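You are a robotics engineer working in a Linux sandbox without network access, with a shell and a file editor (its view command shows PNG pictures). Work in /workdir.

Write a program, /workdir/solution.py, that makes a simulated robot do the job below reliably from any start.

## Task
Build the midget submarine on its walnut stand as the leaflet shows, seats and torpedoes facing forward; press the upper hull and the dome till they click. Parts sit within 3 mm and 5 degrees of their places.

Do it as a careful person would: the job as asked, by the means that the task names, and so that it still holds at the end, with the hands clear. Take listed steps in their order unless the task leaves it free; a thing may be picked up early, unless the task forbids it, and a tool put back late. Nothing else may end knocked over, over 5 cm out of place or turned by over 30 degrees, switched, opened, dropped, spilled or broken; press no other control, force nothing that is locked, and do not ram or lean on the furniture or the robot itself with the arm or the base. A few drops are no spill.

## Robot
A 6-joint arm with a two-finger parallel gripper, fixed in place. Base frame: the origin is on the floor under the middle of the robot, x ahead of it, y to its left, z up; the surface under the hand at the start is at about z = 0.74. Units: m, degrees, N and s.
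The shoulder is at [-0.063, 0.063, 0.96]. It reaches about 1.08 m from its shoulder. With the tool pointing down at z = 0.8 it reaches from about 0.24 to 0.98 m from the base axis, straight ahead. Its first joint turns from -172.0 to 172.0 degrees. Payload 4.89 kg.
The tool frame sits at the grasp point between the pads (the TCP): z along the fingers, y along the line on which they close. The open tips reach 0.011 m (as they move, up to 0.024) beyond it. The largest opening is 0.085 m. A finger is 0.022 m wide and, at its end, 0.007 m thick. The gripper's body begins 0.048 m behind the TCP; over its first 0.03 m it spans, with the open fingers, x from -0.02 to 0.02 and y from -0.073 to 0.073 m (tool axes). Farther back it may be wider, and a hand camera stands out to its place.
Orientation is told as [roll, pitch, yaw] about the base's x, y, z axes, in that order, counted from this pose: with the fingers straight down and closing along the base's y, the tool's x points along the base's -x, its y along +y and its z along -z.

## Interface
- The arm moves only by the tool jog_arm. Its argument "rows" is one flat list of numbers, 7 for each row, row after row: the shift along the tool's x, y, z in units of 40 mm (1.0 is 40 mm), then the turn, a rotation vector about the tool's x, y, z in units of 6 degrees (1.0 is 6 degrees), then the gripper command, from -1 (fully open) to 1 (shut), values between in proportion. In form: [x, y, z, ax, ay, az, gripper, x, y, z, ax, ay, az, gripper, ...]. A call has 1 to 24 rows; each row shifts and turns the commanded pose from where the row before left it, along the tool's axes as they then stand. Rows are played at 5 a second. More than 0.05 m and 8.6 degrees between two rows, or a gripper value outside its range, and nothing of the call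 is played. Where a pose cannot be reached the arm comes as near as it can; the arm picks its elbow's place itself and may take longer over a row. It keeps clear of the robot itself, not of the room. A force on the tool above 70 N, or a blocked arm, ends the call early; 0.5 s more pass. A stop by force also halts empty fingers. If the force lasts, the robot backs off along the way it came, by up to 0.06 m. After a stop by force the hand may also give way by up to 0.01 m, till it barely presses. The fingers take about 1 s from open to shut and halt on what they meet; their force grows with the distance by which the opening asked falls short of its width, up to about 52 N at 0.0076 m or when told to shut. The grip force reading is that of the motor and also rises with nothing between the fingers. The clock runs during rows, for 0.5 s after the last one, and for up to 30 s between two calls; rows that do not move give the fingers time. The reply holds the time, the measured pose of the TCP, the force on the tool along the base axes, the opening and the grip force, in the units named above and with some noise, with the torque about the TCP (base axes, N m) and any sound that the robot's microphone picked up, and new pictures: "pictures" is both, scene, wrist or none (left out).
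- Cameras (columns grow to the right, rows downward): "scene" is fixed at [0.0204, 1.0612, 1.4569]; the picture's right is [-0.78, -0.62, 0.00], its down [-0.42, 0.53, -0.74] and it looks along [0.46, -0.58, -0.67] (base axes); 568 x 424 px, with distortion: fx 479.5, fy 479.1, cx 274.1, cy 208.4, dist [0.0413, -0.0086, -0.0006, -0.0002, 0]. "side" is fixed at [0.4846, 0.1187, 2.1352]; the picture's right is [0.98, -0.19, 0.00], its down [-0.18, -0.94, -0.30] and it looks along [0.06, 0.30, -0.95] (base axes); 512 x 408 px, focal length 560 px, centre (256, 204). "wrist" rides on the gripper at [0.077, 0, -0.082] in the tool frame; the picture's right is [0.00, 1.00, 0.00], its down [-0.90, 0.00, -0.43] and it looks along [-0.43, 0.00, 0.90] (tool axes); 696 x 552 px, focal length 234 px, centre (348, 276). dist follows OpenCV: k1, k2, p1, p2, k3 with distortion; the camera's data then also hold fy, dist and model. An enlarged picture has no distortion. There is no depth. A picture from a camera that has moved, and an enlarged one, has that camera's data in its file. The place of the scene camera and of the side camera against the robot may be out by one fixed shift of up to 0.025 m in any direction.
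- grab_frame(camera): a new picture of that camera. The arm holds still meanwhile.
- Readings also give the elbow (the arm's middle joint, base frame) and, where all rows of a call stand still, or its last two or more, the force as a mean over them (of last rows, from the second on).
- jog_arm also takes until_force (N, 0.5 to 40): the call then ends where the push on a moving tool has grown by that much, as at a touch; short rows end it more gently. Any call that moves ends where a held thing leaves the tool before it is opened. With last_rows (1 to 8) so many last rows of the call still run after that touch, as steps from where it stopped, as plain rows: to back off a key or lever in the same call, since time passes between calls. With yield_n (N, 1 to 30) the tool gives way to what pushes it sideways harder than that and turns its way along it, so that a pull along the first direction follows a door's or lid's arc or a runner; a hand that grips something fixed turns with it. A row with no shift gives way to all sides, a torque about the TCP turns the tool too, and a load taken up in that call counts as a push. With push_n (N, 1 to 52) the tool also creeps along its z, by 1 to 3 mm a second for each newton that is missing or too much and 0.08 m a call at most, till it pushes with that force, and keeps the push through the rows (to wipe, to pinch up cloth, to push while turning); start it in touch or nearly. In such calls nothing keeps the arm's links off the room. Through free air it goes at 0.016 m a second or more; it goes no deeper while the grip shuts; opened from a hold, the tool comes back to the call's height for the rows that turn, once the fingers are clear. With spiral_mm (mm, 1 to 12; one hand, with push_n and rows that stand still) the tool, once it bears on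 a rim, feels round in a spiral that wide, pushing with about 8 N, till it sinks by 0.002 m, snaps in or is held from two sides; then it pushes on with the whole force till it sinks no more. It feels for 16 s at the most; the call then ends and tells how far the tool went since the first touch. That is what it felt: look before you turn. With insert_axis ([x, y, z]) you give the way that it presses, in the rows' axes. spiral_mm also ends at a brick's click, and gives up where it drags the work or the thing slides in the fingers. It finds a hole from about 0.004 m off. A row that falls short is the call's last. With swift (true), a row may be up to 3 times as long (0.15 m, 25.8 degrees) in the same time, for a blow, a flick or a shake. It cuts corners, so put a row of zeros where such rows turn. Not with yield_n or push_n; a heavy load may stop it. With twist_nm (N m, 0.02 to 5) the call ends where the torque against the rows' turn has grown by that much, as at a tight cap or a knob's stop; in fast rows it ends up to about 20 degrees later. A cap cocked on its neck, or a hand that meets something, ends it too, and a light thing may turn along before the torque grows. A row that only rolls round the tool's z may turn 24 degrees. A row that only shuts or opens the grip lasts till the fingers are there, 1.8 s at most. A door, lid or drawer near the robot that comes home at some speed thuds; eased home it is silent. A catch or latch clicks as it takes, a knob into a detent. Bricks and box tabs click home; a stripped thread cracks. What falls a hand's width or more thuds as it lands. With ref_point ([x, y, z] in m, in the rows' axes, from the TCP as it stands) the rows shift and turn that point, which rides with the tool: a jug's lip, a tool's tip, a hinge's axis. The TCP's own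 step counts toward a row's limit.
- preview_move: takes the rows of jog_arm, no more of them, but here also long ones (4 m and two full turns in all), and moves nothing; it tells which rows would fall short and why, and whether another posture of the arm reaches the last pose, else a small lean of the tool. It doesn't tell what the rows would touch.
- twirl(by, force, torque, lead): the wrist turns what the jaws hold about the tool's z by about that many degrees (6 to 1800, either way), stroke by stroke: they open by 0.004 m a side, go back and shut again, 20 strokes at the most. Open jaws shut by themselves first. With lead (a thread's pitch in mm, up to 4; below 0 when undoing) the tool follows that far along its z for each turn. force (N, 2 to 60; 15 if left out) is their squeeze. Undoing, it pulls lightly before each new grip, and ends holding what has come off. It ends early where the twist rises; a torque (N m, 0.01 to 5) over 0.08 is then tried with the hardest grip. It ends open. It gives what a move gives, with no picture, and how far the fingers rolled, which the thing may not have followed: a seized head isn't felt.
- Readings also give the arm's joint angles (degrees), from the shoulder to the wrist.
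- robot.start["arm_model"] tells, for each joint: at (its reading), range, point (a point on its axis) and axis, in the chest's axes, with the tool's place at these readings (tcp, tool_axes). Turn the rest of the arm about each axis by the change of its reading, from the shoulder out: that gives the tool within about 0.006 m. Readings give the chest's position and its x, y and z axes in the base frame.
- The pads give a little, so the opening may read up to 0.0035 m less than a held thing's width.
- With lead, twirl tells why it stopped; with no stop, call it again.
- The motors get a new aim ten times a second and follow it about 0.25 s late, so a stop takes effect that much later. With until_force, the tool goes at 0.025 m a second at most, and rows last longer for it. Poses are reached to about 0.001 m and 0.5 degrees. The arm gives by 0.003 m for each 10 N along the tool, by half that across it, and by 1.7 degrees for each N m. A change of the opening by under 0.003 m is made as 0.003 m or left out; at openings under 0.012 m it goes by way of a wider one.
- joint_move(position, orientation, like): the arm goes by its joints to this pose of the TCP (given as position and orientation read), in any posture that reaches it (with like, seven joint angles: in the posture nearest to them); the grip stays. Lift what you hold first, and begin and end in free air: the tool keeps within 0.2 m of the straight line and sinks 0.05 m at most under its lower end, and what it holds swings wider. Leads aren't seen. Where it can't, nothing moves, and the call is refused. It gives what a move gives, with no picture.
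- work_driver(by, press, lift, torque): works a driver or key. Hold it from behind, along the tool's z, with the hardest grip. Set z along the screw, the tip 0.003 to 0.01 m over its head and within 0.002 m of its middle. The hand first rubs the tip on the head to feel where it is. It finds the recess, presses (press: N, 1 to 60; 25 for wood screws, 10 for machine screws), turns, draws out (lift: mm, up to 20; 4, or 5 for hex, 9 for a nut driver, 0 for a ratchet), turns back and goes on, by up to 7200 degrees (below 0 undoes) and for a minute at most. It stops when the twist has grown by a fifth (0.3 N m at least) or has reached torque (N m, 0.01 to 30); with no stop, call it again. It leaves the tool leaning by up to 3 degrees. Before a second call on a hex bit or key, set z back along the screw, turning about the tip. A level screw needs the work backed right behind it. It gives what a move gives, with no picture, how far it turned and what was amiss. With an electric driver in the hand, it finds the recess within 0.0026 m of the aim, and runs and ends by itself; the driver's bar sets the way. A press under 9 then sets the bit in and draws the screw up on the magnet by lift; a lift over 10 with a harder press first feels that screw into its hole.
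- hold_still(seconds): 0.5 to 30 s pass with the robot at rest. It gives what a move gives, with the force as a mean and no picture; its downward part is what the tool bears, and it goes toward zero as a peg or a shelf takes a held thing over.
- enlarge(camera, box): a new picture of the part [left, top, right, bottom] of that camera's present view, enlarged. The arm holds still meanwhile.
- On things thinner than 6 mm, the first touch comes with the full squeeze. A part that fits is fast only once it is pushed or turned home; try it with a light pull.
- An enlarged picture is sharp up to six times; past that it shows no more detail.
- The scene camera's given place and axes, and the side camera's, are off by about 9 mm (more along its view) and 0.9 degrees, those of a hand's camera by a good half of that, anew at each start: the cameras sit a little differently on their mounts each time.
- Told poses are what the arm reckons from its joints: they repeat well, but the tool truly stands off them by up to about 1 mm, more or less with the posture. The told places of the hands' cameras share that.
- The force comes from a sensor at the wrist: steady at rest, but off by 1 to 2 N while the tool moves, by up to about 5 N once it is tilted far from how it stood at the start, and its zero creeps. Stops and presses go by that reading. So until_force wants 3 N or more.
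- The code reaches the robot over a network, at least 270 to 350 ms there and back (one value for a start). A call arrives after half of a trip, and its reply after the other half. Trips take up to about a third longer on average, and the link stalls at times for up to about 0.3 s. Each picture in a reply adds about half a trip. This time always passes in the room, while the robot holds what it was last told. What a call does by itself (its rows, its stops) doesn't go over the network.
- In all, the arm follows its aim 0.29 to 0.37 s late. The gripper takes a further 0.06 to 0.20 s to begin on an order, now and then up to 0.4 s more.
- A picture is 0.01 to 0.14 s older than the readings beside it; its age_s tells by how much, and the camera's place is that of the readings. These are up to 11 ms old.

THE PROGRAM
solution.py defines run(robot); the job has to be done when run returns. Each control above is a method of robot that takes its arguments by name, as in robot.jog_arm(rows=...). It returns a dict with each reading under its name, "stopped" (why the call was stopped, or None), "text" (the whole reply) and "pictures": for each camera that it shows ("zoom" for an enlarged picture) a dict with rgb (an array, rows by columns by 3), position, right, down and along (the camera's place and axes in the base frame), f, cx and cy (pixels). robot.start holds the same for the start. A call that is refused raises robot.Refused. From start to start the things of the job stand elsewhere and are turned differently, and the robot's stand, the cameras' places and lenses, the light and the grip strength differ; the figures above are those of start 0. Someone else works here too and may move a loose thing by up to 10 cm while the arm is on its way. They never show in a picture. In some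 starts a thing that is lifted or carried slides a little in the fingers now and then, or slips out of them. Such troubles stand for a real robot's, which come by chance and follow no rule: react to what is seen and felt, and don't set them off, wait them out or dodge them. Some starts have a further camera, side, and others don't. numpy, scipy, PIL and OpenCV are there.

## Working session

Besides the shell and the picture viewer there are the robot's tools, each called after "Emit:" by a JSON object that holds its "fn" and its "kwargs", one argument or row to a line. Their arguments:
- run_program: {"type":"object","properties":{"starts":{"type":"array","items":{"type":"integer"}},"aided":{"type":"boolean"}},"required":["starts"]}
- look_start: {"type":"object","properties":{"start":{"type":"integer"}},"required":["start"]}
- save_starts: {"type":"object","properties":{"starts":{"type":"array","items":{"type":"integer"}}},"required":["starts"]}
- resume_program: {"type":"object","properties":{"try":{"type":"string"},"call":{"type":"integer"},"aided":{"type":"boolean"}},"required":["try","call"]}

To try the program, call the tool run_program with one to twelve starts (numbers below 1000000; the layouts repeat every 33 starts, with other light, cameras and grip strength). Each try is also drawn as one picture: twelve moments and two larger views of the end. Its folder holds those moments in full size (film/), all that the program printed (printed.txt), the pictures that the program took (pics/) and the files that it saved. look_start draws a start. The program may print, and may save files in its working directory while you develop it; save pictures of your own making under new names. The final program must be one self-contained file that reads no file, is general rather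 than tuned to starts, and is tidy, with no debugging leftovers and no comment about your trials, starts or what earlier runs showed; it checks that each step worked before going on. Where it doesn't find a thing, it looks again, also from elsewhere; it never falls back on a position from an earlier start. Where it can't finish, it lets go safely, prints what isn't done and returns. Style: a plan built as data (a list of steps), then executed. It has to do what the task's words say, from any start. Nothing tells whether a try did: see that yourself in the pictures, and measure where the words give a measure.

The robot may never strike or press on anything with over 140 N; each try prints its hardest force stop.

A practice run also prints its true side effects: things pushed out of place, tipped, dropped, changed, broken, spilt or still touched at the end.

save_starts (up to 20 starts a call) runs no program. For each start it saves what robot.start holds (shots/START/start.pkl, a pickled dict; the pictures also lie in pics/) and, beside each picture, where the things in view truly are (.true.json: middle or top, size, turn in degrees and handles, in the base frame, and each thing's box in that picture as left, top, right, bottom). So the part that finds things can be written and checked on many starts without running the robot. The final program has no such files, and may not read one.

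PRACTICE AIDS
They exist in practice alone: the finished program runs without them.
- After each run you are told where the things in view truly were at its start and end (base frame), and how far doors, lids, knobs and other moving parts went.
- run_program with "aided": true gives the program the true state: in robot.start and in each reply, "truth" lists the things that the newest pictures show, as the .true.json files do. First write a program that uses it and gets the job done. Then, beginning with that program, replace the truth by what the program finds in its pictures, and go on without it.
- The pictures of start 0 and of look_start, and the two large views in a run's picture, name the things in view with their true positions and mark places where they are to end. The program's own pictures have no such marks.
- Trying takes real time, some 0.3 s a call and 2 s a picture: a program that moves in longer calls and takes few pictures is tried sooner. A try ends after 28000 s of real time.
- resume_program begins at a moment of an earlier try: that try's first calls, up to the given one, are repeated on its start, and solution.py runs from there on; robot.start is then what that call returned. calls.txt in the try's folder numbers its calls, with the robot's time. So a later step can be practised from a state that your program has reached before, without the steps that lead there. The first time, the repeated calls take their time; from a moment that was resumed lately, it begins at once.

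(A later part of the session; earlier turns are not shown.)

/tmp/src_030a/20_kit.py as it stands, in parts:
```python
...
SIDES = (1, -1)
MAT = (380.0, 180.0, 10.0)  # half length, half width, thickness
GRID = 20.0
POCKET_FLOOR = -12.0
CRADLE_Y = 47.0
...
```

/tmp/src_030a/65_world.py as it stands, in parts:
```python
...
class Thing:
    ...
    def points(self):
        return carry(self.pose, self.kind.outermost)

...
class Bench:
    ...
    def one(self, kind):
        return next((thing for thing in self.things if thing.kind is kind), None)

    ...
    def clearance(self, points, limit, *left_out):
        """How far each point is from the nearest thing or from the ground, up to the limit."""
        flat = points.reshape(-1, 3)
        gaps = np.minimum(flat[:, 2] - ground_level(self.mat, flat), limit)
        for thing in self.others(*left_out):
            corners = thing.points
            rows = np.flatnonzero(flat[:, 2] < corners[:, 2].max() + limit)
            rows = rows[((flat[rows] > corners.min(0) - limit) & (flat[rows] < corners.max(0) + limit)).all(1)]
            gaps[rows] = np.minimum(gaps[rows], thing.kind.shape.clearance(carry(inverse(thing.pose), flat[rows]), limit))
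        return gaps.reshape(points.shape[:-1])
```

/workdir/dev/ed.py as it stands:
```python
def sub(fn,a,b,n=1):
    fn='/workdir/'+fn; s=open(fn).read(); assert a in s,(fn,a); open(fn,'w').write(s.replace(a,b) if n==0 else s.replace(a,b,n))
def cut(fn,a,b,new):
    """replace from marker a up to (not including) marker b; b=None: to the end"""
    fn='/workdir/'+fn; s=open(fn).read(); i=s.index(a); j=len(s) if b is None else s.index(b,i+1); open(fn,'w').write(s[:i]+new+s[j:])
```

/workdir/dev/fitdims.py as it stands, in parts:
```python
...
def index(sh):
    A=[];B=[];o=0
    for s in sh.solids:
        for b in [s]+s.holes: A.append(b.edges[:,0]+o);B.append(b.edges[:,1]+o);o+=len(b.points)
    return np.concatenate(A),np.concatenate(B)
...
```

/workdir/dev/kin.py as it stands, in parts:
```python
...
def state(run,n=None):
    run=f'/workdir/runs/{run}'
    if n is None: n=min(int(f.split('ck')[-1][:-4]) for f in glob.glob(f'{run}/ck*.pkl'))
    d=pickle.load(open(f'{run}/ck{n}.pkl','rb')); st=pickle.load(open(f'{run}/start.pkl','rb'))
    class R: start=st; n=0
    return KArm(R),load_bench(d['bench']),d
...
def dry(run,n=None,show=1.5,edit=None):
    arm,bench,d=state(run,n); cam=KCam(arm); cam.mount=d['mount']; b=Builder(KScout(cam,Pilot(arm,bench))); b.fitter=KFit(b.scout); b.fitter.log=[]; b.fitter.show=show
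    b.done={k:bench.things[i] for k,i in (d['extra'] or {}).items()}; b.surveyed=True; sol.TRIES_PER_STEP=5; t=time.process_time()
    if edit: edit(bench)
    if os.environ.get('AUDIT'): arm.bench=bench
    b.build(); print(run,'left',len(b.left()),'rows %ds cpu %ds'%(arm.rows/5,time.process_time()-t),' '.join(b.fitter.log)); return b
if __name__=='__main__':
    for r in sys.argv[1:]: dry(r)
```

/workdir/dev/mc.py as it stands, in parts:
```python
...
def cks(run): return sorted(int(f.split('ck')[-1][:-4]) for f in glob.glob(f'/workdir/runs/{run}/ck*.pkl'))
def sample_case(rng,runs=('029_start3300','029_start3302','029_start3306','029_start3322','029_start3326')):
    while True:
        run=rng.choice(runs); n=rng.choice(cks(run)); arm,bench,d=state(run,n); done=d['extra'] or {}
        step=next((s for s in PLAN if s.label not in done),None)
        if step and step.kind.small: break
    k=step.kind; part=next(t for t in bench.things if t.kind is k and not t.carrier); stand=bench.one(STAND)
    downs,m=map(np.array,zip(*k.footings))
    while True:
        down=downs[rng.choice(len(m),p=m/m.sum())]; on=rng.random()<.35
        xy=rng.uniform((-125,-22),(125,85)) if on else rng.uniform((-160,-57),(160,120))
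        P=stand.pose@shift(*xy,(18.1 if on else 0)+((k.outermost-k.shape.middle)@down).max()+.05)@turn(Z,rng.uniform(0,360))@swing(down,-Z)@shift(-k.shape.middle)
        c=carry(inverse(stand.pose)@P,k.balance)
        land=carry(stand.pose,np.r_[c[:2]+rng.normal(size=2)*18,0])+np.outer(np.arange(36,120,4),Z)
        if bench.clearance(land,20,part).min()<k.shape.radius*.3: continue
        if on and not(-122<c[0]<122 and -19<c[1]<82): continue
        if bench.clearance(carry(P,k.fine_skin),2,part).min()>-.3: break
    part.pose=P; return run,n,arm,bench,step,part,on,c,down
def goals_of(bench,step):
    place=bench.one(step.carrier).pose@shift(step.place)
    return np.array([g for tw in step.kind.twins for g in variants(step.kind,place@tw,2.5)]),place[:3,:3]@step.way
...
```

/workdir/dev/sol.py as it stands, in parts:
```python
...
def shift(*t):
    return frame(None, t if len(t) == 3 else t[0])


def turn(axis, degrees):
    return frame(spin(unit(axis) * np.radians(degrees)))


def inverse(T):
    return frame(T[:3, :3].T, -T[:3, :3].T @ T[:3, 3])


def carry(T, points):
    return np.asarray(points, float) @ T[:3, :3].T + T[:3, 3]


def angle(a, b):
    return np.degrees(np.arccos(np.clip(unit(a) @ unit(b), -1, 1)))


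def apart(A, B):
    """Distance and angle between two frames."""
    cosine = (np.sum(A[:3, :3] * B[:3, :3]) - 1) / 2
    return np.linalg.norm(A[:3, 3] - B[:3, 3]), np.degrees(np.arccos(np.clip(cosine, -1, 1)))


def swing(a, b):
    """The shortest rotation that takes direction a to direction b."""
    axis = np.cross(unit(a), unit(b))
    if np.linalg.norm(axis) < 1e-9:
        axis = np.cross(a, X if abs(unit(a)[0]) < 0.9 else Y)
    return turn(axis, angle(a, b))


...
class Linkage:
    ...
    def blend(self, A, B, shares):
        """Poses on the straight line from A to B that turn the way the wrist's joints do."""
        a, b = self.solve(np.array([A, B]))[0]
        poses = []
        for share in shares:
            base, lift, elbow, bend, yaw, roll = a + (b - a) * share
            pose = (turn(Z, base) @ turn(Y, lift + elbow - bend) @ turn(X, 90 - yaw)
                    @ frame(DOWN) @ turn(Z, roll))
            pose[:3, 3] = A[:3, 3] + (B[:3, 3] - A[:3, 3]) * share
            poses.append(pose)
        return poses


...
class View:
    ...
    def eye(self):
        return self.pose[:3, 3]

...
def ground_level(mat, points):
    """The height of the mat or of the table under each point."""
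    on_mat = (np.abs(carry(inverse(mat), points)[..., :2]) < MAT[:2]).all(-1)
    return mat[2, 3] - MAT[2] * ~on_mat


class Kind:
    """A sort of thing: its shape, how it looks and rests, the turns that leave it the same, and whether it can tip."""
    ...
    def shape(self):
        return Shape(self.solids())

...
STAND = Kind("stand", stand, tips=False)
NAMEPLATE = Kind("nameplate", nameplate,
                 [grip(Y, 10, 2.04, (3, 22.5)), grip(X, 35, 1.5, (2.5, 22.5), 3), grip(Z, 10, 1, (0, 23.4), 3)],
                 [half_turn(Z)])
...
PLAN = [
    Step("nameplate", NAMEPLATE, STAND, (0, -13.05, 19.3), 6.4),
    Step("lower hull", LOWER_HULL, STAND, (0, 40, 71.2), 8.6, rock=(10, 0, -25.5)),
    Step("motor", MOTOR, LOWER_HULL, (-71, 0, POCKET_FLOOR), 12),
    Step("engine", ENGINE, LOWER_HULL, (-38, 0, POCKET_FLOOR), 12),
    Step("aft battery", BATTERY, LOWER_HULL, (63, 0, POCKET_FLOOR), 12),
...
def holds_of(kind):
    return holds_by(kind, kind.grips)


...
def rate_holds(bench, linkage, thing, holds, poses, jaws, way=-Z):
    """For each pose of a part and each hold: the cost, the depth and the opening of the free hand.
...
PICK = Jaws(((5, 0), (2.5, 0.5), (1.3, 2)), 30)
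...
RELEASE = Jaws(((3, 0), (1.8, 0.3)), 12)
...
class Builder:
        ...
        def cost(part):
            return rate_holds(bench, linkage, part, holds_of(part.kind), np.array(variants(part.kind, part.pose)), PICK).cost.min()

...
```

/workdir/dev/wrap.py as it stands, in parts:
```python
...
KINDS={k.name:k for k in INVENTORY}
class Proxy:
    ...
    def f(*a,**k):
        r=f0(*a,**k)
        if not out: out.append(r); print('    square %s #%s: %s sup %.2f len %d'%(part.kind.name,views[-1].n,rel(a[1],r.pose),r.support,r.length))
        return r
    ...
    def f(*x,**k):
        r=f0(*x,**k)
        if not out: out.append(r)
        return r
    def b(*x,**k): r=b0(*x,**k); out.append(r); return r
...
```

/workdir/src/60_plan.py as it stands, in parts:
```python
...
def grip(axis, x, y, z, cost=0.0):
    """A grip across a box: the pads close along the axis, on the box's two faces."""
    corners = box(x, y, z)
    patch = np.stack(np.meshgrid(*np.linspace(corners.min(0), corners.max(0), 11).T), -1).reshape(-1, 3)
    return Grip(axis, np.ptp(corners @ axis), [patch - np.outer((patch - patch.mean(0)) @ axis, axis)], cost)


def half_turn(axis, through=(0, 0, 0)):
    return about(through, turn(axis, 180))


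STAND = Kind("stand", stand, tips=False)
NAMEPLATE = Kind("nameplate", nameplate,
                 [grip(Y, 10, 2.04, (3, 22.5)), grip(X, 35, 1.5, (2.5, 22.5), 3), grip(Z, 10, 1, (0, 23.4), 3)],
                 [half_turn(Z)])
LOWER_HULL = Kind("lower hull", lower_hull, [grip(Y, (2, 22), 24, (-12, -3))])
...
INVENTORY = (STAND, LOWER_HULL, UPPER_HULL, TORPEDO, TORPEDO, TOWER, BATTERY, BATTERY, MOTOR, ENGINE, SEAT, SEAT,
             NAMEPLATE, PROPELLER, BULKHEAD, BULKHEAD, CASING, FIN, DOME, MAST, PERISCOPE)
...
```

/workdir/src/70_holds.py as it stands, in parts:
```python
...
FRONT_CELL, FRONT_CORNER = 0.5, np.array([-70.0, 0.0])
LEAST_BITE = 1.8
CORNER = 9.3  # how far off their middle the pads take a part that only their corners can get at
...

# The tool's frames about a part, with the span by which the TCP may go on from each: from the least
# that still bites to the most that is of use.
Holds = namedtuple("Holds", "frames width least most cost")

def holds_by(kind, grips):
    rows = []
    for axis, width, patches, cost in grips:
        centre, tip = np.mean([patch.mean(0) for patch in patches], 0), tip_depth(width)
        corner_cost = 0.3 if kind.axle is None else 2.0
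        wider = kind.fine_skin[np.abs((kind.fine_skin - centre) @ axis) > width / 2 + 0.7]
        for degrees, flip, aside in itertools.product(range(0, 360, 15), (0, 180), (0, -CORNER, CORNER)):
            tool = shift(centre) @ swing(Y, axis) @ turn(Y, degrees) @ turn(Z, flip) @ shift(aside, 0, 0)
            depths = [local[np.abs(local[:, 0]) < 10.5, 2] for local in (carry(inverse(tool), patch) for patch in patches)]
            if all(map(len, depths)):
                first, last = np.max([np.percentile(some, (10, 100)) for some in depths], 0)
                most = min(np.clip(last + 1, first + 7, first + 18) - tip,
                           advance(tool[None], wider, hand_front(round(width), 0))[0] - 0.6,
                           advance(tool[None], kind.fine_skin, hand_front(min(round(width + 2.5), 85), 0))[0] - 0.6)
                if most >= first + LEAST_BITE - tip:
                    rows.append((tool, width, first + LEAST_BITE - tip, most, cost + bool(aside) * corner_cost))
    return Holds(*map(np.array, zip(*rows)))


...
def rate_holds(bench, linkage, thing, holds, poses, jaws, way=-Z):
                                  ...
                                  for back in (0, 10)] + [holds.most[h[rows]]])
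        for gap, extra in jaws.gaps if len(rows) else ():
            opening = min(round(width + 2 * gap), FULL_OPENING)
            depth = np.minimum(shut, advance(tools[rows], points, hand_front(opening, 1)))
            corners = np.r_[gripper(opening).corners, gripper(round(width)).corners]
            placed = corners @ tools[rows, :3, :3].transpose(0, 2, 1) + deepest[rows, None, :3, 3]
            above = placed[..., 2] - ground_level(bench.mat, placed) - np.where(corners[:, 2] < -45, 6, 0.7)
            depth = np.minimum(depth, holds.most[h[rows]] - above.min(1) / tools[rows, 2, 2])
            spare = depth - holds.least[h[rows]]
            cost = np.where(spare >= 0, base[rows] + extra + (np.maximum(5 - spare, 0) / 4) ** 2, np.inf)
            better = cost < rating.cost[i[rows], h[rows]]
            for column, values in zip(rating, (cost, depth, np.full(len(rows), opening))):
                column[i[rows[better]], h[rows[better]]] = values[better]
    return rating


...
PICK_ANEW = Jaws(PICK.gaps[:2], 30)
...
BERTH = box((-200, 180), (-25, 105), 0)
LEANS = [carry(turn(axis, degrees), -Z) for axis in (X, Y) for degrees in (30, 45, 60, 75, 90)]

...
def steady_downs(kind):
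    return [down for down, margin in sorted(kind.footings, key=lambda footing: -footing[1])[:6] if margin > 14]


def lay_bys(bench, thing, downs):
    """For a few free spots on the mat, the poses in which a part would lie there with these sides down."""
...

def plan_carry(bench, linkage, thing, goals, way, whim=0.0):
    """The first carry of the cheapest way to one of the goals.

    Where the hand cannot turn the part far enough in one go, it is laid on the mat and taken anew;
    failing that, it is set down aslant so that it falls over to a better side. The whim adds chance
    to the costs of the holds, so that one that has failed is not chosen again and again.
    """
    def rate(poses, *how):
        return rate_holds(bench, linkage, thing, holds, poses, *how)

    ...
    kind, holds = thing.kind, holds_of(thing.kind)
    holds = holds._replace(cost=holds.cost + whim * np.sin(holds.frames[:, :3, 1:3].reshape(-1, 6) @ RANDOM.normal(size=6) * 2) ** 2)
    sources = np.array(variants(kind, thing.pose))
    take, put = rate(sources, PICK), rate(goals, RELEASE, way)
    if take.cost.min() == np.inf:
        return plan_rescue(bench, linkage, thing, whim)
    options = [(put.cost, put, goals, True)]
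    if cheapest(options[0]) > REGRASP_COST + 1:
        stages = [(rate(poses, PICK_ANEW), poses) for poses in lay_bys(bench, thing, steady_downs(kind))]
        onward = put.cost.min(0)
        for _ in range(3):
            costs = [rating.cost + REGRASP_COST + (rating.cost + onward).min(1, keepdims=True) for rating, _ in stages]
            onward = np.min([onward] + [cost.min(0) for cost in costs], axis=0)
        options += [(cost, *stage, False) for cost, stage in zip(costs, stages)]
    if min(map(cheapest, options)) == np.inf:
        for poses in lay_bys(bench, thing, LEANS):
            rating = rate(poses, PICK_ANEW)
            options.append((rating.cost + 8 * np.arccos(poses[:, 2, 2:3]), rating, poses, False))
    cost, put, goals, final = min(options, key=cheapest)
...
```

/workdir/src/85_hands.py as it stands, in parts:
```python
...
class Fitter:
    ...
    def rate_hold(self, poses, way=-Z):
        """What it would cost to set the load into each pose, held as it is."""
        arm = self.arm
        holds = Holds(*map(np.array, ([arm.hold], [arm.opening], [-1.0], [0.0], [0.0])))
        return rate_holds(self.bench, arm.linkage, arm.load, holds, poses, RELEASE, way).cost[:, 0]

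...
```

```bash
cd /workdir/dev; cat > e.py <<'EOF'
from ed import *
sub('src/20_kit.py',"GRID = 20.0\n","TABLE = ((-600, 600), (-220, 545))  # in the mat's frame; walls may stand at all but its near edge\nGRID = 20.0\n")
sub('src/65_world.py','''        """How far each point is from the nearest thing or from the ground, up to the limit."""
        flat = points.reshape(-1, 3)
        gaps = np.minimum(flat[:, 2] - ground_level(self.mat, flat), limit)
''','''        """How far each point is from the nearest thing, wall or ground, up to the limit."""
        flat = points.reshape(-1, 3)
        x, y, _ = carry(inverse(self.mat), flat).T
        walls = np.minimum(TABLE[0][1] - np.abs(x), TABLE[1][1] - y)
        gaps = np.minimum(flat[:, 2] - ground_level(self.mat, flat), np.minimum(walls, limit))
''')
sub('src/70_holds.py','''def plan_carry(''','''def lean_tos(bench, thing):
    """For a thin plate, which gives little hold while it lies flat: the poses in which it would lean on the stand."""
    kind, stand, poses = thing.kind, bench.one(STAND), []
    size = kind.shape.high - kind.shape.low
    for x, side, twin in itertools.product((-90, 90), SIDES, kind.twins) if stand and size.min() < 6 else ():
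        tip = turn(X, -25 * side)
        pose, face = tip @ swing(np.eye(3)[size.argmin()], Y) @ twin, carry(tip, side * Y)
        pose = shift(x, 0, -carry(pose, kind.shape.corners)[:, 2].min()) @ pose
        gap = (STAND.shape.solids[0].points @ face).min() - (carry(pose, kind.shape.corners) @ face).max()
        pose = stand.pose @ shift(0, (gap - 0.7) / face[1], 0) @ pose
        if bench.clearance(carry(pose, kind.coarse_skin) + 9 * Z, 9, thing, stand).min() > 8:
            poses.append(pose)
    return [np.array(poses)] if poses else []


def plan_carry(''')
sub('src/70_holds.py','''        stages = [(rate(poses, PICK_ANEW), poses) for poses in lay_bys(bench, thing, steady_downs(kind))]
''','''        stages = [(rate(poses, PICK_ANEW), poses) for poses in lay_bys(bench, thing, steady_downs(kind))]
        stages += [(rate(pose[None], PICK_ANEW), pose[None]) for pose in lean_tos(bench, thing)]
''')
sub('src/70_holds.py','''    return [np.array(poses)] if poses else []
''','''    return poses
''')
EOF
python e.py; ../build.sh
cat > t22.py <<'EOF'
"""flat bulkhead / nameplate at random spots: dry run of the step"""
from kin import *
import mc,sol
def case(i,kind):
    rng=np.random.default_rng(i); runs=('029_start3300','029_start3302','029_start3306','029_start3322','029_start3326','030_start3311','030_start3324'); run=rng.choice(runs)
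    for n in mc.cks(run):
        arm,bench,d=state(run,n); step=next((s for s in PLAN if s.label not in (d['extra'] or {})),None)
        if step.kind is kind: break
    part=min([t for t in bench.things if t.kind is kind and not t.carrier],key=lambda t:apart(t.pose,bench.one(step.carrier).pose@shift(step.place))[0]); k=bench.things.index(part)
    thin=np.eye(3)[np.argmin(kind.shape.high-kind.shape.low)]
    while True:
        xy=rng.uniform((-330,-160),(330,160)); P=bench.mat@shift(*xy,2.2)@turn(Z,rng.uniform(0,360))@swing(thin,Z)@shift(-kind.shape.middle)
        if bench.clearance(carry(P,kind.fine_skin)+9*Z,9,part).min()>5: break
    def edit(b):
        b.things[k].pose=P
        for t in [t for t in b.things if t.kind is kind and not t.carrier and t is not b.things[k]]: t.pose=shift(0,0,0)@t.pose; t.kind=Kind('x',kind.solids)
    print(i,xy.round(),end=' '); PL=sol.PLAN[:]; sol.PLAN[:]=PL[:len(d['extra'] or {})+1]; dry(run,n,0,edit); sol.PLAN[:]=PL
for i in range(int(sys.argv[2]),int(sys.argv[3])): case(i,KINDS[sys.argv[1]])
EOF
export OMP_NUM_THREADS=1; (AUDIT=1 timeout 550 python t22.py bulkhead 0 14 > /tmp/o1 2>&1 &  AUDIT=1 timeout 550 python t22.py nameplate 0 8 > /tmp/o2 2>&1; wait); cat /tmp/o1 /tmp/o2
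```

```text
0 [-152. -147.] 030_start3311 left 0 rows 77s cpu 18s bulkhead*(7.9 30>29 w39/49) bulkhead(1.2 29>0 w39/49)
1 [167.  12.] 029_start3322 left 0 rows 77s cpu 16s bulkhead*(7.8 30>29 w39/49) bulkhead(1.1 29>0 w39/49)
2 [-294.  -72.] 030_start3311 left 0 rows 76s cpu 14s bulkhead*(7.8 30>29 w39/49) bulkhead(1.1 29>0 w39/49)
3 [-174.   96.] 030_start3311 left 0 rows 75s cpu 15s bulkhead*(10.6 45>14 w39/42) bulkhead(1.1 30>0 w39/49)
4 [-215.  119.] 030_start3311 left 0 rows 72s cpu 15s bulkhead*(10.0 14>30 w39/49) bulkhead(2.2 14>29 w39/49)
5 [-294.  -37.] 029_start3326 left 0 rows 75s cpu 14s bulkhead*(7.8 30>29 w39/49) bulkhead(1.1 29>0 w39/49)
6 [322.  42.] 029_start3322 left 0 rows 100s cpu 29s bulkhead*(14.8 0>0 w39/49) bulkhead*(7.8 30>29 w39/49) bulkhead(1.1 29>0 w39/49)
7 [212.  95.] 030_start3324 left 0 rows 78s cpu 16s bulkhead*(7.9 30>29 w39/49) bulkhead(1.2 29>0 w39/49)
8 [ -84. -126.] 030_start3311 left 0 rows 71s cpu 14s bulkhead*(7.9 30>29 w39/49) bulkhead(1.2 29>0 w39/49)
9 [ -10. -139.] 029_start3306 left 0 rows 71s cpu 14s bulkhead*(7.9 30>29 w39/49) bulkhead(1.2 30>0 w39/49)
10 [-193.  105.] 030_start3311 left 0 rows 81s cpu 15s bulkhead*(9.2 0>45 w39/49) bulkhead(2.1 14>30 w39/49)
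11 [-148. -116.] 029_start3300 left 0 rows 73s cpu 14s bulkhead*(7.8 30>29 w39/49) bulkhead(1.1 30>0 w39/49)
12 [-328.   13.] 029_start3326 left 0 rows 72s cpu 14s bulkhead*(7.8 30>29 w39/49) bulkhead(1.1 29>0 w39/49)
13 [234. 100.] 030_start3324 left 0 rows 76s cpu 16s bulkhead*(9.1 0>45 w39/49) bulkhead(2.2 14>30 w39/49)
0 [-308.   73.] 030_start3311 left 1 rows 130s cpu 58s nameplate*(2.9 3>-1 w71/81) nameplate*(2.7 0>-1 w70/80) nameplate*(2.7 0>-1 w70/80) nameplate*(2.8 0>-1 w70/80) nameplate*(3.0 0>-1 w73/83)
1 [167.  12.] 029_start3322 left 1 rows 124s cpu 78s nameplate*(2.8 1>-1 w70/80) nameplate*(2.7 0>-1 w69/80) nameplate*(2.7 0>-1 w70/80) nameplate*(2.9 0>-1 w73/83) nameplate*(2.9 0>-1 w70/80)
2 [-133.  101.] 030_start3311 left 1 rows 144s cpu 52s nameplate*(2.8 3>-1 w71/81) nameplate*(2.7 0>-1 w70/80) nameplate*(2.7 0>-1 w70/80) nameplate*(3.0 0>-1 w73/83) nameplate*(3.1 0>-1 w70/80)
3 [-310.   66.] 030_start3311 left 1 rows 138s cpu 51s nameplate*(2.7 0>-1 w70/80) nameplate*(2.7 0>-1 w70/80) nameplate*(2.7 0>-1 w70/80) nameplate*(2.9 0>-1 w70/80) nameplate*(2.9 0>-1 w73/83)
4 [-328. -129.] 030_start3311 left 1 rows 139s cpu 54s nameplate*(3.1 4>-1 w71/81) nameplate*(2.7 0>-1 w70/80) nameplate*(2.7 0>-1 w70/80) nameplate*(2.8 0>-1 w70/80) nameplate*(2.8 0>-1 w70/80)
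5 [-294.  -37.] 029_start3326 left 1 rows 143s cpu 89s nameplate*(2.8 2>-1 w71/81) nameplate*(2.7 0>-1 w70/80) nameplate*(2.7 0>-1 w70/80) nameplate*(2.9 0>-1 w70/80) nameplate*(2.8 0>-1 w70/80)
6 [  26. -126.] 029_start3322 left 1 rows 132s cpu 65s nameplate*(2.9 3>-1 w71/81) nameplate*(2.7 0>-1 w70/80) nameplate*(2.7 0>-1 w70/80) nameplate*(2.9 0>-1 w70/80) nameplate*(2.8 0>-1 w70/80)
7 [212.  95.] 030_start3324 left 1 rows 131s cpu 73s nameplate*(2.9 3>-1 w71/81) nameplate*(2.7 0>-1 w70/80) nameplate*(2.7 0>-1 w70/80) nameplate*(2.8 0>-1 w70/80) nameplate*(2.9 0>-1 w70/80)
```

```bash
cd /workdir/dev; cat > t23.py <<'EOF'
from kin import *
import mc
run='029_start3322'; arm,bench,d=state(run); kind=NAMEPLATE; part=bench.one(kind)
part.pose=bench.mat@shift(167,12,2.05)@turn(Z,40)@swing(Y,Z)@shift(-kind.shape.middle)
h=holds_of(kind); goals,way=mc.goals_of(bench,PLAN[0])
take=rate_holds(bench,arm.linkage,part,h,part.pose[None],PICK); put=rate_holds(bench,arm.linkage,part,h,goals,RELEASE,way)
L=[rate_holds(bench,arm.linkage,part,h,p[None],PICK_ANEW) for p in lean_tos(bench,part)]; print(len(L))
for k in range(len(h.cost)):
    if h.width[k]>20 and (h.frames[k][1,2]<-.1) and h.frames[k][2,2]<.3 : print(h.width[k],h.frames[k][:3,2],h.frames[k][:3,3].round(1),'%.1f %.1f'%(h.least[k],h.most[k]),'take %.1f'%take.cost[0,k],'put',put.cost[:,k].min().round(1),[l.cost[0,k].round(1) for l in L][:4]) if h.frames[k][:3,1].sum()>0 else 0
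print(kind.footings)
EOF
python t23.py | sed 's/np.float64//g' | cut -c1-170
```

```text
8
70.0 [ 0.   -0.97  0.26] [ 0.   0.  12.5] -17.2 -11.4 take inf put inf [(inf), (inf), (inf), (inf)]
70.0 [ 0.   -0.97  0.26] [-0.   2.4 21.5] -15.1 -9.9 take inf put inf [(inf), (inf), (inf), (inf)]
70.0 [ 0.   -0.97  0.26] [ 0.  -2.4  3.5] -17.7 -12.5 take inf put inf [(inf), (inf), (inf), (inf)]
70.0 [ 0. -1.  0.] [ 0.   0.  12.5] -15.9 -10.7 take inf put inf [(inf), (inf), (inf), (inf)]
70.0 [ 0. -1.  0.] [-0.   0.  21.8] -15.9 -10.7 take 4.4 put inf [(inf), (inf), (inf), (inf)]
70.0 [ 0. -1.  0.] [ 0.  -0.   3.2] -15.9 -10.7 take inf put inf [(inf), (inf), (inf), (inf)]
70.0 [ 0.   -0.97 -0.26] [ 0.   0.  12.5] -17.2 -11.4 take inf put inf [(inf), (inf), (inf), (inf)]
70.0 [ 0.   -0.97 -0.26] [ 0.  -2.4 21.5] -17.7 -12.5 take inf put inf [(inf), (6.7), (inf), (inf)]
70.0 [ 0.   -0.97 -0.26] [-0.   2.4  3.5] -15.1 -9.9 take inf put inf [(inf), (inf), (inf), (inf)]
70.0 [ 0.   -0.87 -0.5 ] [ 0.   0.  12.5] -19.0 -9.2 take inf put inf [(inf), (5.4), (inf), (inf)]
70.0 [ 0.   -0.87 -0.5 ] [ 0.  -4.6 20.6] -19.7 -13.2 take inf put 7.7 [(inf), (5.3), (inf), (inf)]
70.0 [ 0.   -0.87 -0.5 ] [-0.   4.6  4.4] -15.0 -9.2 take inf put inf [(inf), (inf), (inf), (inf)]
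70.0 [ 0.   -0.71 -0.71] [ 0.   0.  12.5] -20.9 -7.3 take inf put 5.1 [(inf), (4.8), (inf), (inf)]
70.0 [ 0.   -0.71 -0.71] [ 0.  -6.6 19.1] -21.4 -13.0 take inf put 5.4 [(inf), (4.8), (inf), (inf)]
70.0 [ 0.   -0.71 -0.71] [-0.   6.6  5.9] -15.1 -7.3 take inf put inf [(inf), (3.9), (inf), (inf)]
70.0 [ 0.   -0.5  -0.87] [ 0.   0.  12.5] -22.2 -6.1 take inf put 3.9 [(inf), (inf), (inf), (inf)]
70.0 [ 0.   -0.5  -0.87] [ 0.  -8.1 17.2] -23.0 -11.3 take inf put 4.2 [(inf), (4.7), (inf), (inf)]
70.0 [ 0.   -0.5  -0.87] [-0.   8.1  7.8] -16.4 -6.1 take inf put 4.9 [(inf), (3.3), (inf), (inf)]
70.0 [ 0.   -0.26 -0.97] [ 0.   0.  12.5] -22.7 -6.5 take inf put 3.2 [(inf), (inf), (inf), (inf)]
70.0 [ 0.   -0.26 -0.97] [ 0.  -9.  14.9] -24.1 -7.9 take inf put 3.5 [(inf), (inf), (inf), (inf)]
70.0 [ 0.   -0.26 -0.97] [-0.   9.  10.1] -18.8 -5.4 take inf put 3.5 [(inf), (3.4), (inf), (inf)]
23.4 [ 0. -1.  0.] [ 0.  -0.  11.7] -23.2 -18.0 take 4.4 put inf [(inf), (inf), (inf), (inf)]
23.4 [ 0. -1.  0.] [-9.3 -0.  11.7] -23.2 -18.0 take 4.7 put inf [(inf), (inf), (inf), (inf)]
23.4 [ 0. -1.  0.] [ 9.3 -0.  11.7] -23.2 -18.0 take 4.7 put inf [(inf), (inf), (inf), (inf)]
23.4 [ 0.26 -0.97  0.  ] [ 0.  -0.  11.7] -24.7 -19.5 take inf put inf [(inf), (inf), (inf), (inf)]
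23.4 [ 0.26 -0.97  0.  ] [-9.  -2.4 11.7] -25.2 -20.0 take inf put inf [(inf), (inf), (inf), (inf)]
23.4 [ 0.26 -0.97  0.  ] [ 9.   2.4 11.7] -22.6 -17.4 take inf put inf [(inf), (inf), (inf), (inf)]
23.4 [ 0.5  -0.87  0.  ] [ 0.  -0.  11.7] -26.7 -17.3 take inf put inf [(inf), (inf), (inf), (inf)]
23.4 [ 0.5  -0.87  0.  ] [-8.1 -4.6 11.7] -27.3 -22.1 take inf put inf [(inf), (inf), (inf), (inf)]
23.4 [ 0.5  -0.87  0.  ] [ 8.1  4.6 11.7] -22.3 -17.1 take inf put inf [(inf), (inf), (inf), (inf)]
23.4 [ 0.71 -0.71  0.  ] [ 0.  -0.  11.7] -28.6 -15.4 take inf put inf [(inf), (inf), (inf), (inf)]
23.4 [ 0.71 -0.71  0.  ] [-6.6 -6.6 11.7] -29.2 -21.1 take inf put inf [(inf), (inf), (inf), (inf)]
23.4 [ 0.71 -0.71  0.  ] [ 6.6  6.6 11.7] -22.7 -15.4 take inf put inf [(inf), (inf), (inf), (inf)]
23.4 [ 0.87 -0.5   0.  ] [ 0.  -0.  11.7] -29.7 -14.0 take inf put inf [(inf), (inf), (inf), (inf)]
23.4 [ 0.87 -0.5   0.  ] [-4.7 -8.1 11.7] -30.8 -19.2 take inf put inf [(inf), (inf), (inf), (inf)]
23.4 [ 0.87 -0.5   0.  ] [ 4.7  8.1 11.7] -24.0 -14.0 take inf put inf [(inf), (inf), (inf), (inf)]
23.4 [ 0.97 -0.26  0.  ] [ 0.  -0.  11.7] -30.3 -14.1 take inf put inf [(inf), (inf), (inf), (inf)]
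23.4 [ 0.97 -0.26  0.  ] [-2.4 -9.  11.7] -31.9 -15.7 take inf put inf [(inf), (inf), (inf), (inf)]
23.4 [ 0.97 -0.26  0.  ] [ 2.4  9.  11.7] -26.4 -13.3 take inf put inf [(inf), (inf), (inf), (inf)]
23.4 [-0.97 -0.26  0.  ] [ 0.  -0.  11.7] -30.3 -14.1 take inf put inf [(inf), (inf), (inf), (inf)]
23.4 [-0.97 -0.26  0.  ] [-2.4  9.  11.7] -26.4 -13.3 take inf put inf [(inf), (inf), (inf), (inf)]
23.4 [-0.97 -0.26  0.  ] [ 2.4 -9.  11.7] -31.9 -15.7 take inf put inf [(inf), (inf), (inf), (inf)]
23.4 [-0.87 -0.5   0.  ] [ 0.  -0.  11.7] -29.7 -14.0 take inf put inf [(inf), (inf), (inf), (inf)]
23.4 [-0.87 -0.5   0.  ] [-4.7  8.1 11.7] -24.0 -14.0 take inf put inf [(inf), (inf), (inf), (inf)]
23.4 [-0.87 -0.5   0.  ] [ 4.7 -8.1 11.7] -30.8 -19.2 take inf put inf [(inf), (inf), (inf), (inf)]
23.4 [-0.71 -0.71  0.  ] [ 0.  -0.  11.7] -28.6 -15.4 take inf put inf [(inf), (inf), (inf), (inf)]
23.4 [-0.71 -0.71  0.  ] [-6.6  6.6 11.7] -22.7 -15.4 take inf put inf [(inf), (inf), (inf), (inf)]
23.4 [-0.71 -0.71  0.  ] [ 6.6 -6.6 11.7] -29.2 -21.1 take inf put inf [(inf), (inf), (inf), (inf)]
23.4 [-0.5  -0.87  0.  ] [ 0.  -0.  11.7] -26.7 -17.3 take inf put inf [(inf), (inf), (inf), (inf)]
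23.4 [-0.5  -0.87  0.  ] [-8.1  4.7 11.7] -22.3 -17.1 take inf put inf [(inf), (inf), (inf), (inf)]
23.4 [-0.5  -0.87  0.  ] [ 8.1 -4.7 11.7] -27.3 -22.1 take inf put inf [(inf), (inf), (inf), (inf)]
23.4 [-0.26 -0.97  0.  ] [ 0.  -0.  11.7] -24.7 -19.5 take inf put inf [(inf), (inf), (inf), (inf)]
23.4 [-0.26 -0.97  0.  ] [-9.   2.4 11.7] -22.6 -17.4 take inf put inf [(inf), (inf), (inf), (inf)]
23.4 [-0.26 -0.97  0.  ] [ 9.  -2.4 11.7] -25.2 -20.0 take inf put inf [(inf), (inf), (inf), (inf)]
[(array([-1., -0., -0.]), (3.3357514183398402)), (array([ 0., -1.,  0.]), (78.84984340717081)), (array([-0., -0., -1.]), (4.8852025681174025)), (array([-0., -0.,  1.]), (
```

```bash
cd /workdir/dev; cat > e.py <<'EOF'
from ed import *
sub('src/60_plan.py','''NAMEPLATE = Kind("nameplate", nameplate,
                 [grip(Y, 10, 2.04, (3, 22.5)), grip(X, 35, 1.5, (2.5, 22.5), 3), grip(Z, 10, 1, (0, 23.4), 3)],
                 [half_turn(Z)])''','''NAMEPLATE = Kind("nameplate", nameplate,
                 [grip(Y, 10, 2.04, (3, 22.5)), grip(X, 35, 1.5, (2.5, 22.5), 3), grip(X, 35, 2, (15, 19), 3),
                  grip(Z, 10, 1, (0, 23.4), 3)], [half_turn(Z)])''')
EOF
python e.py; ../build.sh
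cat > t22.py <<'EOF'
"""every kind on every footing at a random spot: dry run of the step. python t22.py seed kinds..."""
from kin import *
import mc,sol
def groups(kind):
    out=[]
    for d,m in sorted(kind.footings,key=lambda f:-f[1]):
        key=lambda v:v if kind.axle is None else np.array([v@kind.axle,np.sqrt(max(1-(v@kind.axle)**2,0)),0])
        if m>2.5 and not any(angle(key(tw[:3,:3]@d),key(o))<20 for o,_ in out for tw in kind.twins): out.append((d,m))
    return out
def case(i,kind,down,m):
    rng=np.random.default_rng(i); runs=('029_start3300','029_start3302','029_start3306','029_start3322','029_start3326','030_start3311','030_start3324'); run=rng.choice(runs)
    for n in mc.cks(run):
        arm,bench,d=state(run,n); step=next((s for s in PLAN if s.label not in (d['extra'] or {})),None)
        if step.kind is kind: break
    part=min([t for t in bench.things if t.kind is kind and not t.carrier],key=lambda t:apart(t.pose,bench.one(step.carrier).pose@shift(step.place))[0]); k=bench.things.index(part)
    for _ in range(3000):
        xy=rng.uniform((-330,-160),(330,160)); P=bench.mat@shift(*xy,((kind.outermost-kind.shape.middle)@down).max()+.05)@turn(Z,rng.uniform(0,360))@swing(down,-Z)@shift(-kind.shape.middle)
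        if bench.clearance(carry(P,kind.coarse_skin)*(1,1,0)+(bench.mat[2,3]+9)*Z,9,part).min()>5: break
    def edit(b):
        b.things[k].pose=P
        for t in [t for t in b.things if t.kind is kind and not t.carrier and t is not b.things[k]]: t.kind=Kind('x',kind.solids)
    print(i,kind.name,down.round(2),'m%d'%m,xy.round(),end=' '); PL=sol.PLAN[:]; sol.PLAN[:]=PL[:len(d['extra'] or {})+1]; dry(run,n,0,edit); sol.PLAN[:]=PL; sys.stdout.flush()
if __name__=='__main__':
  seed=int(sys.argv[1])
  for name in sys.argv[2:]:
    kind=next(k for k in INVENTORY if name in k.name)
    for down,m in groups(kind): seed+=1; case(seed,kind,down,m)
EOF
export OMP_NUM_THREADS=1; (timeout 570 python t22.py 0 nameplate nameplate motor engine batt seat bulk > /tmp/o1 2>&1 &  timeout 570 python t22.py 100 fin casing tower mast peri dome prop torp > /tmp/o2 2>&1; wait); cat /tmp/o1 /tmp/o2 | sed -E 's/0[0-9]+_start//; s/rows [0-9]+s cpu [0-9]+s//; s/[a-z]+( [a-z]+)?(\*?\()/\2/g; s/ +/ /g' | cut -c1-170
```

```text
1 nameplate [ 0. -1. 0.] m78 [167. 12.] 3322 left 0 *(22.5 29>35 w70/80) (6.8 9>15 w70/80)
2 nameplate [-0. -0. 1.] m9 [-133. 101.] 3311 left 0 *(16.8 45>44 w4/14) (4.4 45>45 w4/14)
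3 nameplate [-0. -0. -1.] m4 [-174. 96.] 3311 left 0 
4 nameplate [-1. -0. -0.] m3 [ 71. -40.] 3311 left 0 (4.4 45>45 w4/14)
5 nameplate [ 0. -1. 0.] m78 [-294. -37.] 3326 left 0 (12.6 45>44 w70/80)
6 nameplate [-0. -0. 1.] m9 [316. 105.] 3322 left 0 *(23.8 14>75 w4/14) (4.4 44>44 w4/14)
7 nameplate [-0. -0. -1.] m4 [212. 95.] 3324 left 0 
8 nameplate [-1. -0. -0.] m3 [322. -58.] 3311 left 0 (4.9 45>45 w4/9)
9 motor [ 0. 0. -1.] m38 [ -10. -139.] 3306 left 0 
10 motor [-0. 0.97 0.25] m14 [-193. 105.] 3311 left 0 *(13.8 0>0 w23/33) (9.1 59>45 w21/31)
11 motor [-1. 0. 0.07] m4 [-148. -116.] 3300 left 0 (12.2 19>74 w21/31)
12 motor [-0. -0.13 0.99] m2 [-99. -86.] 3326 left 0 *(16.2 37>30 w23/33) (9.0 59>44 w21/31)
13 engine [-0. -0. -1.] m42 [234. 100.] 3324 left 0 (0.0 0>0 w25/35)
14 engine [-0. 1. -0.] m35 [156. -32.] 3302 left 0 *(9.6 45>44 w35/45)
15 engine [-1. -0. -0.] m27 [208. -50.] 3324 left 0 (4.9 45>45 w25/35)
16 engine [0. 0.36 0.93] m15 [ -46. -130.] 3322 left 0 *(14.3 48>45 w25/35) (4.8 44>44 w25/35)
17 engine [-0. -0. 1.] m5 [-224. 18.] 3311 left 0 *(14.4 45>44 w25/30) (4.9 45>45 w25/35)
18 battery [-0. -0. -1.] m42 [310. 20.] 3324 left 0 
19 battery [ 0. -1. 0.] m42 [ 26. -60.] 3326 left 0 (5.5 44>44 w27/37)
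20 battery [-1. -0. -0.] m40 [ -26. -121.] 3324 left 0 (5.0 45>45 w25/35)
21 battery [-0. -0. 1.] m31 [-200. 55.] 3306 left 0 *(14.0 45>44 w25/35) (4.9 45>44 w25/35)
22 seat [ 0. 0. -1.] m38 [-198. -132.] 3311 left 0 (0.9 0>0 w21/31)
23 seat [-1. 0. -0.02] m29 [101. 113.] aft seat: there is no way to hold it
aft seat: there is no way to hold it
aft seat: there is no way to hold it
aft seat: there is no way to hold it
aft seat: there is no way to hold it
3300 left 1 
24 seat [1. 0. 0.] m21 [-273. 78.] 3306 left 0 (7.0 29>60 w21/31)
25 seat [ 0.49 -0. 0.87] m20 [-330. -91.] 3322 left 0 *(13.8 30>30 w25/35) (7.3 29>60 w21/31)
26 seat [-0. -1. -0.] m19 [-175. -138.] 3324 left 0 *(10.4 45>45 w21/31) (0.8 0>0 w21/31)
27 seat [-0. 1. -0.] m19 [-123. -121.] 3300 left 0 *(10.4 45>44 w21/31) (0.8 0>0 w21/31)
28 bulkhead [-1. -0. -0.] m81 [254. 85.] 3326 left 0 *(9.2 0>45 w39/49) (2.2 14>30 w39/49)
29 bulkhead [0. 0.16 0.99] m7 [-245. -153.] 3324 left 0 *(17.4 50>45 w4/14) *(7.3 15>29 w4/14) (1.1 29>0 w39/49)
30 bulkhead [ 0. -0.85 -0.52] m6 [ -47. -130.] 3300 left 0 *(8.7 28>41 w4/14) (1.1 30>0 w39/49)
31 bulkhead [-0. -0. -1.] m4 [-285. 55.] 3322 left 0 (0.2 0>0 w39/49)
101 tail fin [-0. -0. -1.] m28 [202. 58.] 3306 left 0 (0.3 0>0 w12/23)
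102 tail fin [-1. -0. -0.] m25 [-258. -49.] 3322 left 0 (7.4 45>44 w3/14)
103 tail fin [0.81 0. 0.59] m22 [-182. -102.] 3322 left 0 (14.0 51>75 w12/23)
104 tail fin [ 0. -0.98 0.2 ] m22 [-286. 12.] 3326 left 1 *(0.5 3>-1 w28/38) *(0.5 3>-1 w28/38) *(0.5 3>-1 w28/38) *(0.8 3>-1 w28/38) *(0.8 11>-1 w28/38)
105 tail fin [-0. 0.98 0.2 ] m22 [ 324. -129.] 3302 left 0 (8.6 56>44 w28/38)
106 bow casing [ 0. 0. -1.] m52 [-303. -121.] 3322 left 0 (0.3 0>0 w17/28)
107 bow casing [ 0. -1. 0.] m32 [ -6. -136.] 3300 left 0 *(13.7 45>59 w12/23) (1.4 29>14 w17/28)
108 bow casing [ 0. 1. -0.] m32 [ 87. -122.] 3300 left 0 (8.9 59>29 w61/72)
109 bow casing [-1. 0. 0.] m11 [ 66. -98.] 3322 left 0 (4.5 45>44 w17/28)
110 bow casing [ 0.01 -0. 1. ] m3 [ 134. -129.] 3326 left 0 *(17.1 45>44 w17/28) (4.7 45>45 w17/28)
111 bow casing [1. 0. 0.] m3 [-218. 2.] 3322 left 0 (4.5 44>45 w17/28)
112 conning tower [ 0. 0. -1.] m41 [227. 96.] 3302 left 0 
113 conning tower [ 0. -1. -0.] m32 [-230. -114.] 3306 left 0 *(13.2 45>45 w82/85) (0.1 0>0 w30/40)
114 conning tower [-0. 1. 0.] m32 [-236. -21.] 3302 left 0 (8.9 45>44 w82/85)
115 conning tower [-0. 0. 1.] m11 [-329. -122.] 3326 left 0 *(23.1 30>59 w82/85) (8.8 45>44 w82/85)
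116 conning tower [-0. -0.56 0.83] m11 [ 31. -60.] 3302 left 0 *(20.4 10>45 w82/85) (9.4 60>30 w82/85)
117 conning tower [-0. 0.56 0.83] m11 [-226. 33.] 3300 left 0 *(19.2 25>30 w82/85) (9.0 45>44 w82/85)
118 conning tower [-1. 0. -0.] m5 [289. -71.] 3306 left 0 (4.2 45>44 w30/40)
119 conning tower [1. 0. 0.] m4 [153. 102.] 3306 left 0 *(27.5 30>59 w38/48) *(13.2 45>45 w82/85) (0.1 0>0 w30/40)
120 air mast [-0. 0. 1.] m14 [-292. -80.] 3306 left 0 *(17.1 45>44 w9/20) (6.2 30>59 w16/26)
121 air mast [-0.38 -0.92 -0.14] m7 [-75. -91.] 3302 left 0 (4.9 37>45 w16/26)
122 air mast [ 0. -0. -1.] m4 [-214. -39.] 3324 left 0 
123 periscope [-0.38 -0.92 0. ] m7 [-294. -89.] 3300 left 0 (6.5 30>59 w10/21)
124 periscope [ 0. 0. -1.] m4 [-160. 69.] 3324 left 0 (0.3 14>15 w10/21)
125 periscope [-0. 0. 1.] m3 [ -4. -35.] 3322 left 0 *(17.1 59>60 w10/21) (1.8 29>30 w10/21)
126 dome [ 0. 0. -1.] m47 [ 292. -139.] 3306 left 0 
127 dome [-0. 0. 1.] m9 [-192. -64.] 3322 left 0 *(16.8 45>44 w21/32) (10.6 30>59 w21/32)
128 dome [ 0.75 -0.61 0.25] m5 [-277. 28.] 3326 left 0 (16.5 29>74 w21/32)
129 dome [ 0.48 -0.58 0.66] m4 [182. 94.] 3322 left 0 *(12.9 19>45 w21/32) (5.0 59>15 w21/32)
130 propeller [-1. -0. 0.] m67 [-278. -62.] 3311 left 0 (5.9 30>60 w29/40)
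131 propeller [ 0. 1. -0.1] m5 [189. 63.] 3322 left 0 (0.4 14>14 w29/40)
132 torpedo [-0. -0.38 -0.92] m7 [201. 78.] 3311 left 0 (0.7 9>22 w18/28)
133 torpedo [-1. -0. 0.] m4 [ 8. -45.] 3322 left 0 (5.0 45>51 w18/28)
```

```bash
cd /workdir/dev; cat > e.py <<'EOF'
from ed import *
sub('src/70_holds.py','''# The tool's frames about a part, with the span by which the TCP may go on from each: from the least
# that still bites to the most that is of use.
Holds = namedtuple("Holds", "frames width least most cost")''','''# The tool's frames about a part, with the span by which the TCP may go on from each: from the least
# that bites on a corner, by way of the least that bites fairly, to the most that is of use.
Holds = namedtuple("Holds", "frames width least fair most cost")''')
sub('src/70_holds.py','''                first, last = np.max([np.percentile(some, (10, 100)) for some in depths], 0)
''','''                corner, first, last = np.max([np.percentile(some, (0, 10, 100)) for some in depths], 0)
                least = min(corner + CORNER_BITE, first + FAIR_BITE) - tip
''')
sub('src/70_holds.py','''                if most >= first + LEAST_BITE - tip:
                    rows.append((tool, width, first + LEAST_BITE - tip, most, cost + bool(aside) * corner_cost))''','''                if most >= least:
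                    rows.append((tool, width, least, first + FAIR_BITE - tip, most, cost + bool(aside) * corner_cost))''')
sub('src/70_holds.py','LEAST_BITE = 1.8','FAIR_BITE, CORNER_BITE = 1.8, 3.0')
sub('src/70_holds.py','''            spare = depth - holds.least[h[rows]]
            cost = np.where(spare >= 0, base[rows] + extra + (np.maximum(5 - spare, 0) / 4) ** 2, np.inf)
''','''            spare = depth - holds.fair[h[rows]]
            cost = base[rows] + extra + (np.maximum(5 - spare, 0) / 4) ** 2 + 5 * (spare < 0)
            cost[depth < holds.least[h[rows]]] = np.inf
''')
sub('src/70_holds.py','''for axis in (X, Y) for degrees in (30, 45, 60, 75, 90)]''','''for axis in (X, Y, -X, -Y) for degrees in (15, 30, 45, 60, 90)]''')
sub('src/85_hands.py','[-1.0], [0.0], [0.0])))','[-1.0], [-1.0], [0.0], [0.0])))')
EOF
python e.py; ../build.sh; grep -n "least" ../src/*.py | grep -i hold
export OMP_NUM_THREADS=1; (timeout 570 python t22.py 0 nameplate nameplate motor engine batt seat bulk > /tmp/o1b 2>&1 &  timeout 570 python t22.py 100 fin casing tower mast peri dome prop torp > /tmp/o2b 2>&1; wait); f(){ cat $1 $2 | sed -E 's/0[0-9]+_start//; s/rows [0-9]+s cpu [0-9]+s//; s/[a-z]+( [a-z]+)?(\*?\()/\2/g; s/ +/ /g' | cut -c1-170; }; diff <(f /tmp/o1 /tmp/o2) <(f /tmp/o1b /tmp/o2b) | grep '^>'
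```

```text
../src/70_holds.py:50:# The tool's frames about a part, with the span by which the TCP may go on from each: from the least
../src/70_holds.py:51:# that bites on a corner, by way of the least that bites fairly, to the most that is of use.
../src/70_holds.py:52:Holds = namedtuple("Holds", "frames width least fair most cost")
../src/70_holds.py:66:                least = min(corner + CORNER_BITE, first + FAIR_BITE) - tip
../src/70_holds.py:70:                if most >= least:
../src/70_holds.py:71:                    rows.append((tool, width, least, first + FAIR_BITE - tip, most, cost + bool(aside) * corner_cost))
../src/70_holds.py:106:    possible = (linkage.reaches(deepest, 2) & linkage.reaches(along_z(tools, holds.least[h] - jaws.retreat), 2)
../src/70_holds.py:125:            cost[depth < holds.least[h[rows]]] = np.inf
> 6 nameplate [-0. -0. 1.] m9 [316. 105.] 3322 left 0 *(18.4 44>45 w4/9) (4.4 44>45 w4/14)
> 29 bulkhead [0. 0.16 0.99] m7 [-245. -153.] 3324 left 0 *(17.6 50>60 w4/14) *(5.2 15>29 w4/14) (0.4 14>0 w39/49)
> 30 bulkhead [ 0. -0.85 -0.52] m6 [ -47. -130.] 3300 left 0 *(5.1 28>14 w4/14) (0.5 15>0 w39/49)
> 104 tail fin [ 0. -0.98 0.2 ] m22 [-286. 12.] 3326 left 0 *(8.3 26>45 w28/38) (1.6 14>15 w28/38)
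> 107 bow casing [ 0. -1. 0.] m32 [ -6. -136.] 3300 left 0 *(25.1 0>0 w12/23) *(19.3 59>29 w61/72) (0.0 0>0 w17/28)
> 110 bow casing [ 0.01 -0. 1. ] m3 [ 134. -129.] 3326 left 0 *(38.4 30>60 w61/72) *(19.3 59>29 w61/72) (0.0 0>0 w17/28)
> 120 air mast [-0. 0. 1.] m14 [-292. -80.] 3306 left 0 *(17.1 44>45 w9/20) (6.2 30>59 w16/26)
> 127 dome [-0. 0. 1.] m9 [-192. -64.] 3322 left 0 *(16.8 44>45 w21/32) (10.6 30>59 w21/32)
> 129 dome [ 0.48 -0.58 0.66] m4 [182. 94.] 3322 left 0 *(13.2 19>60 w21/32) (2.6 44>15 w21/32)
```

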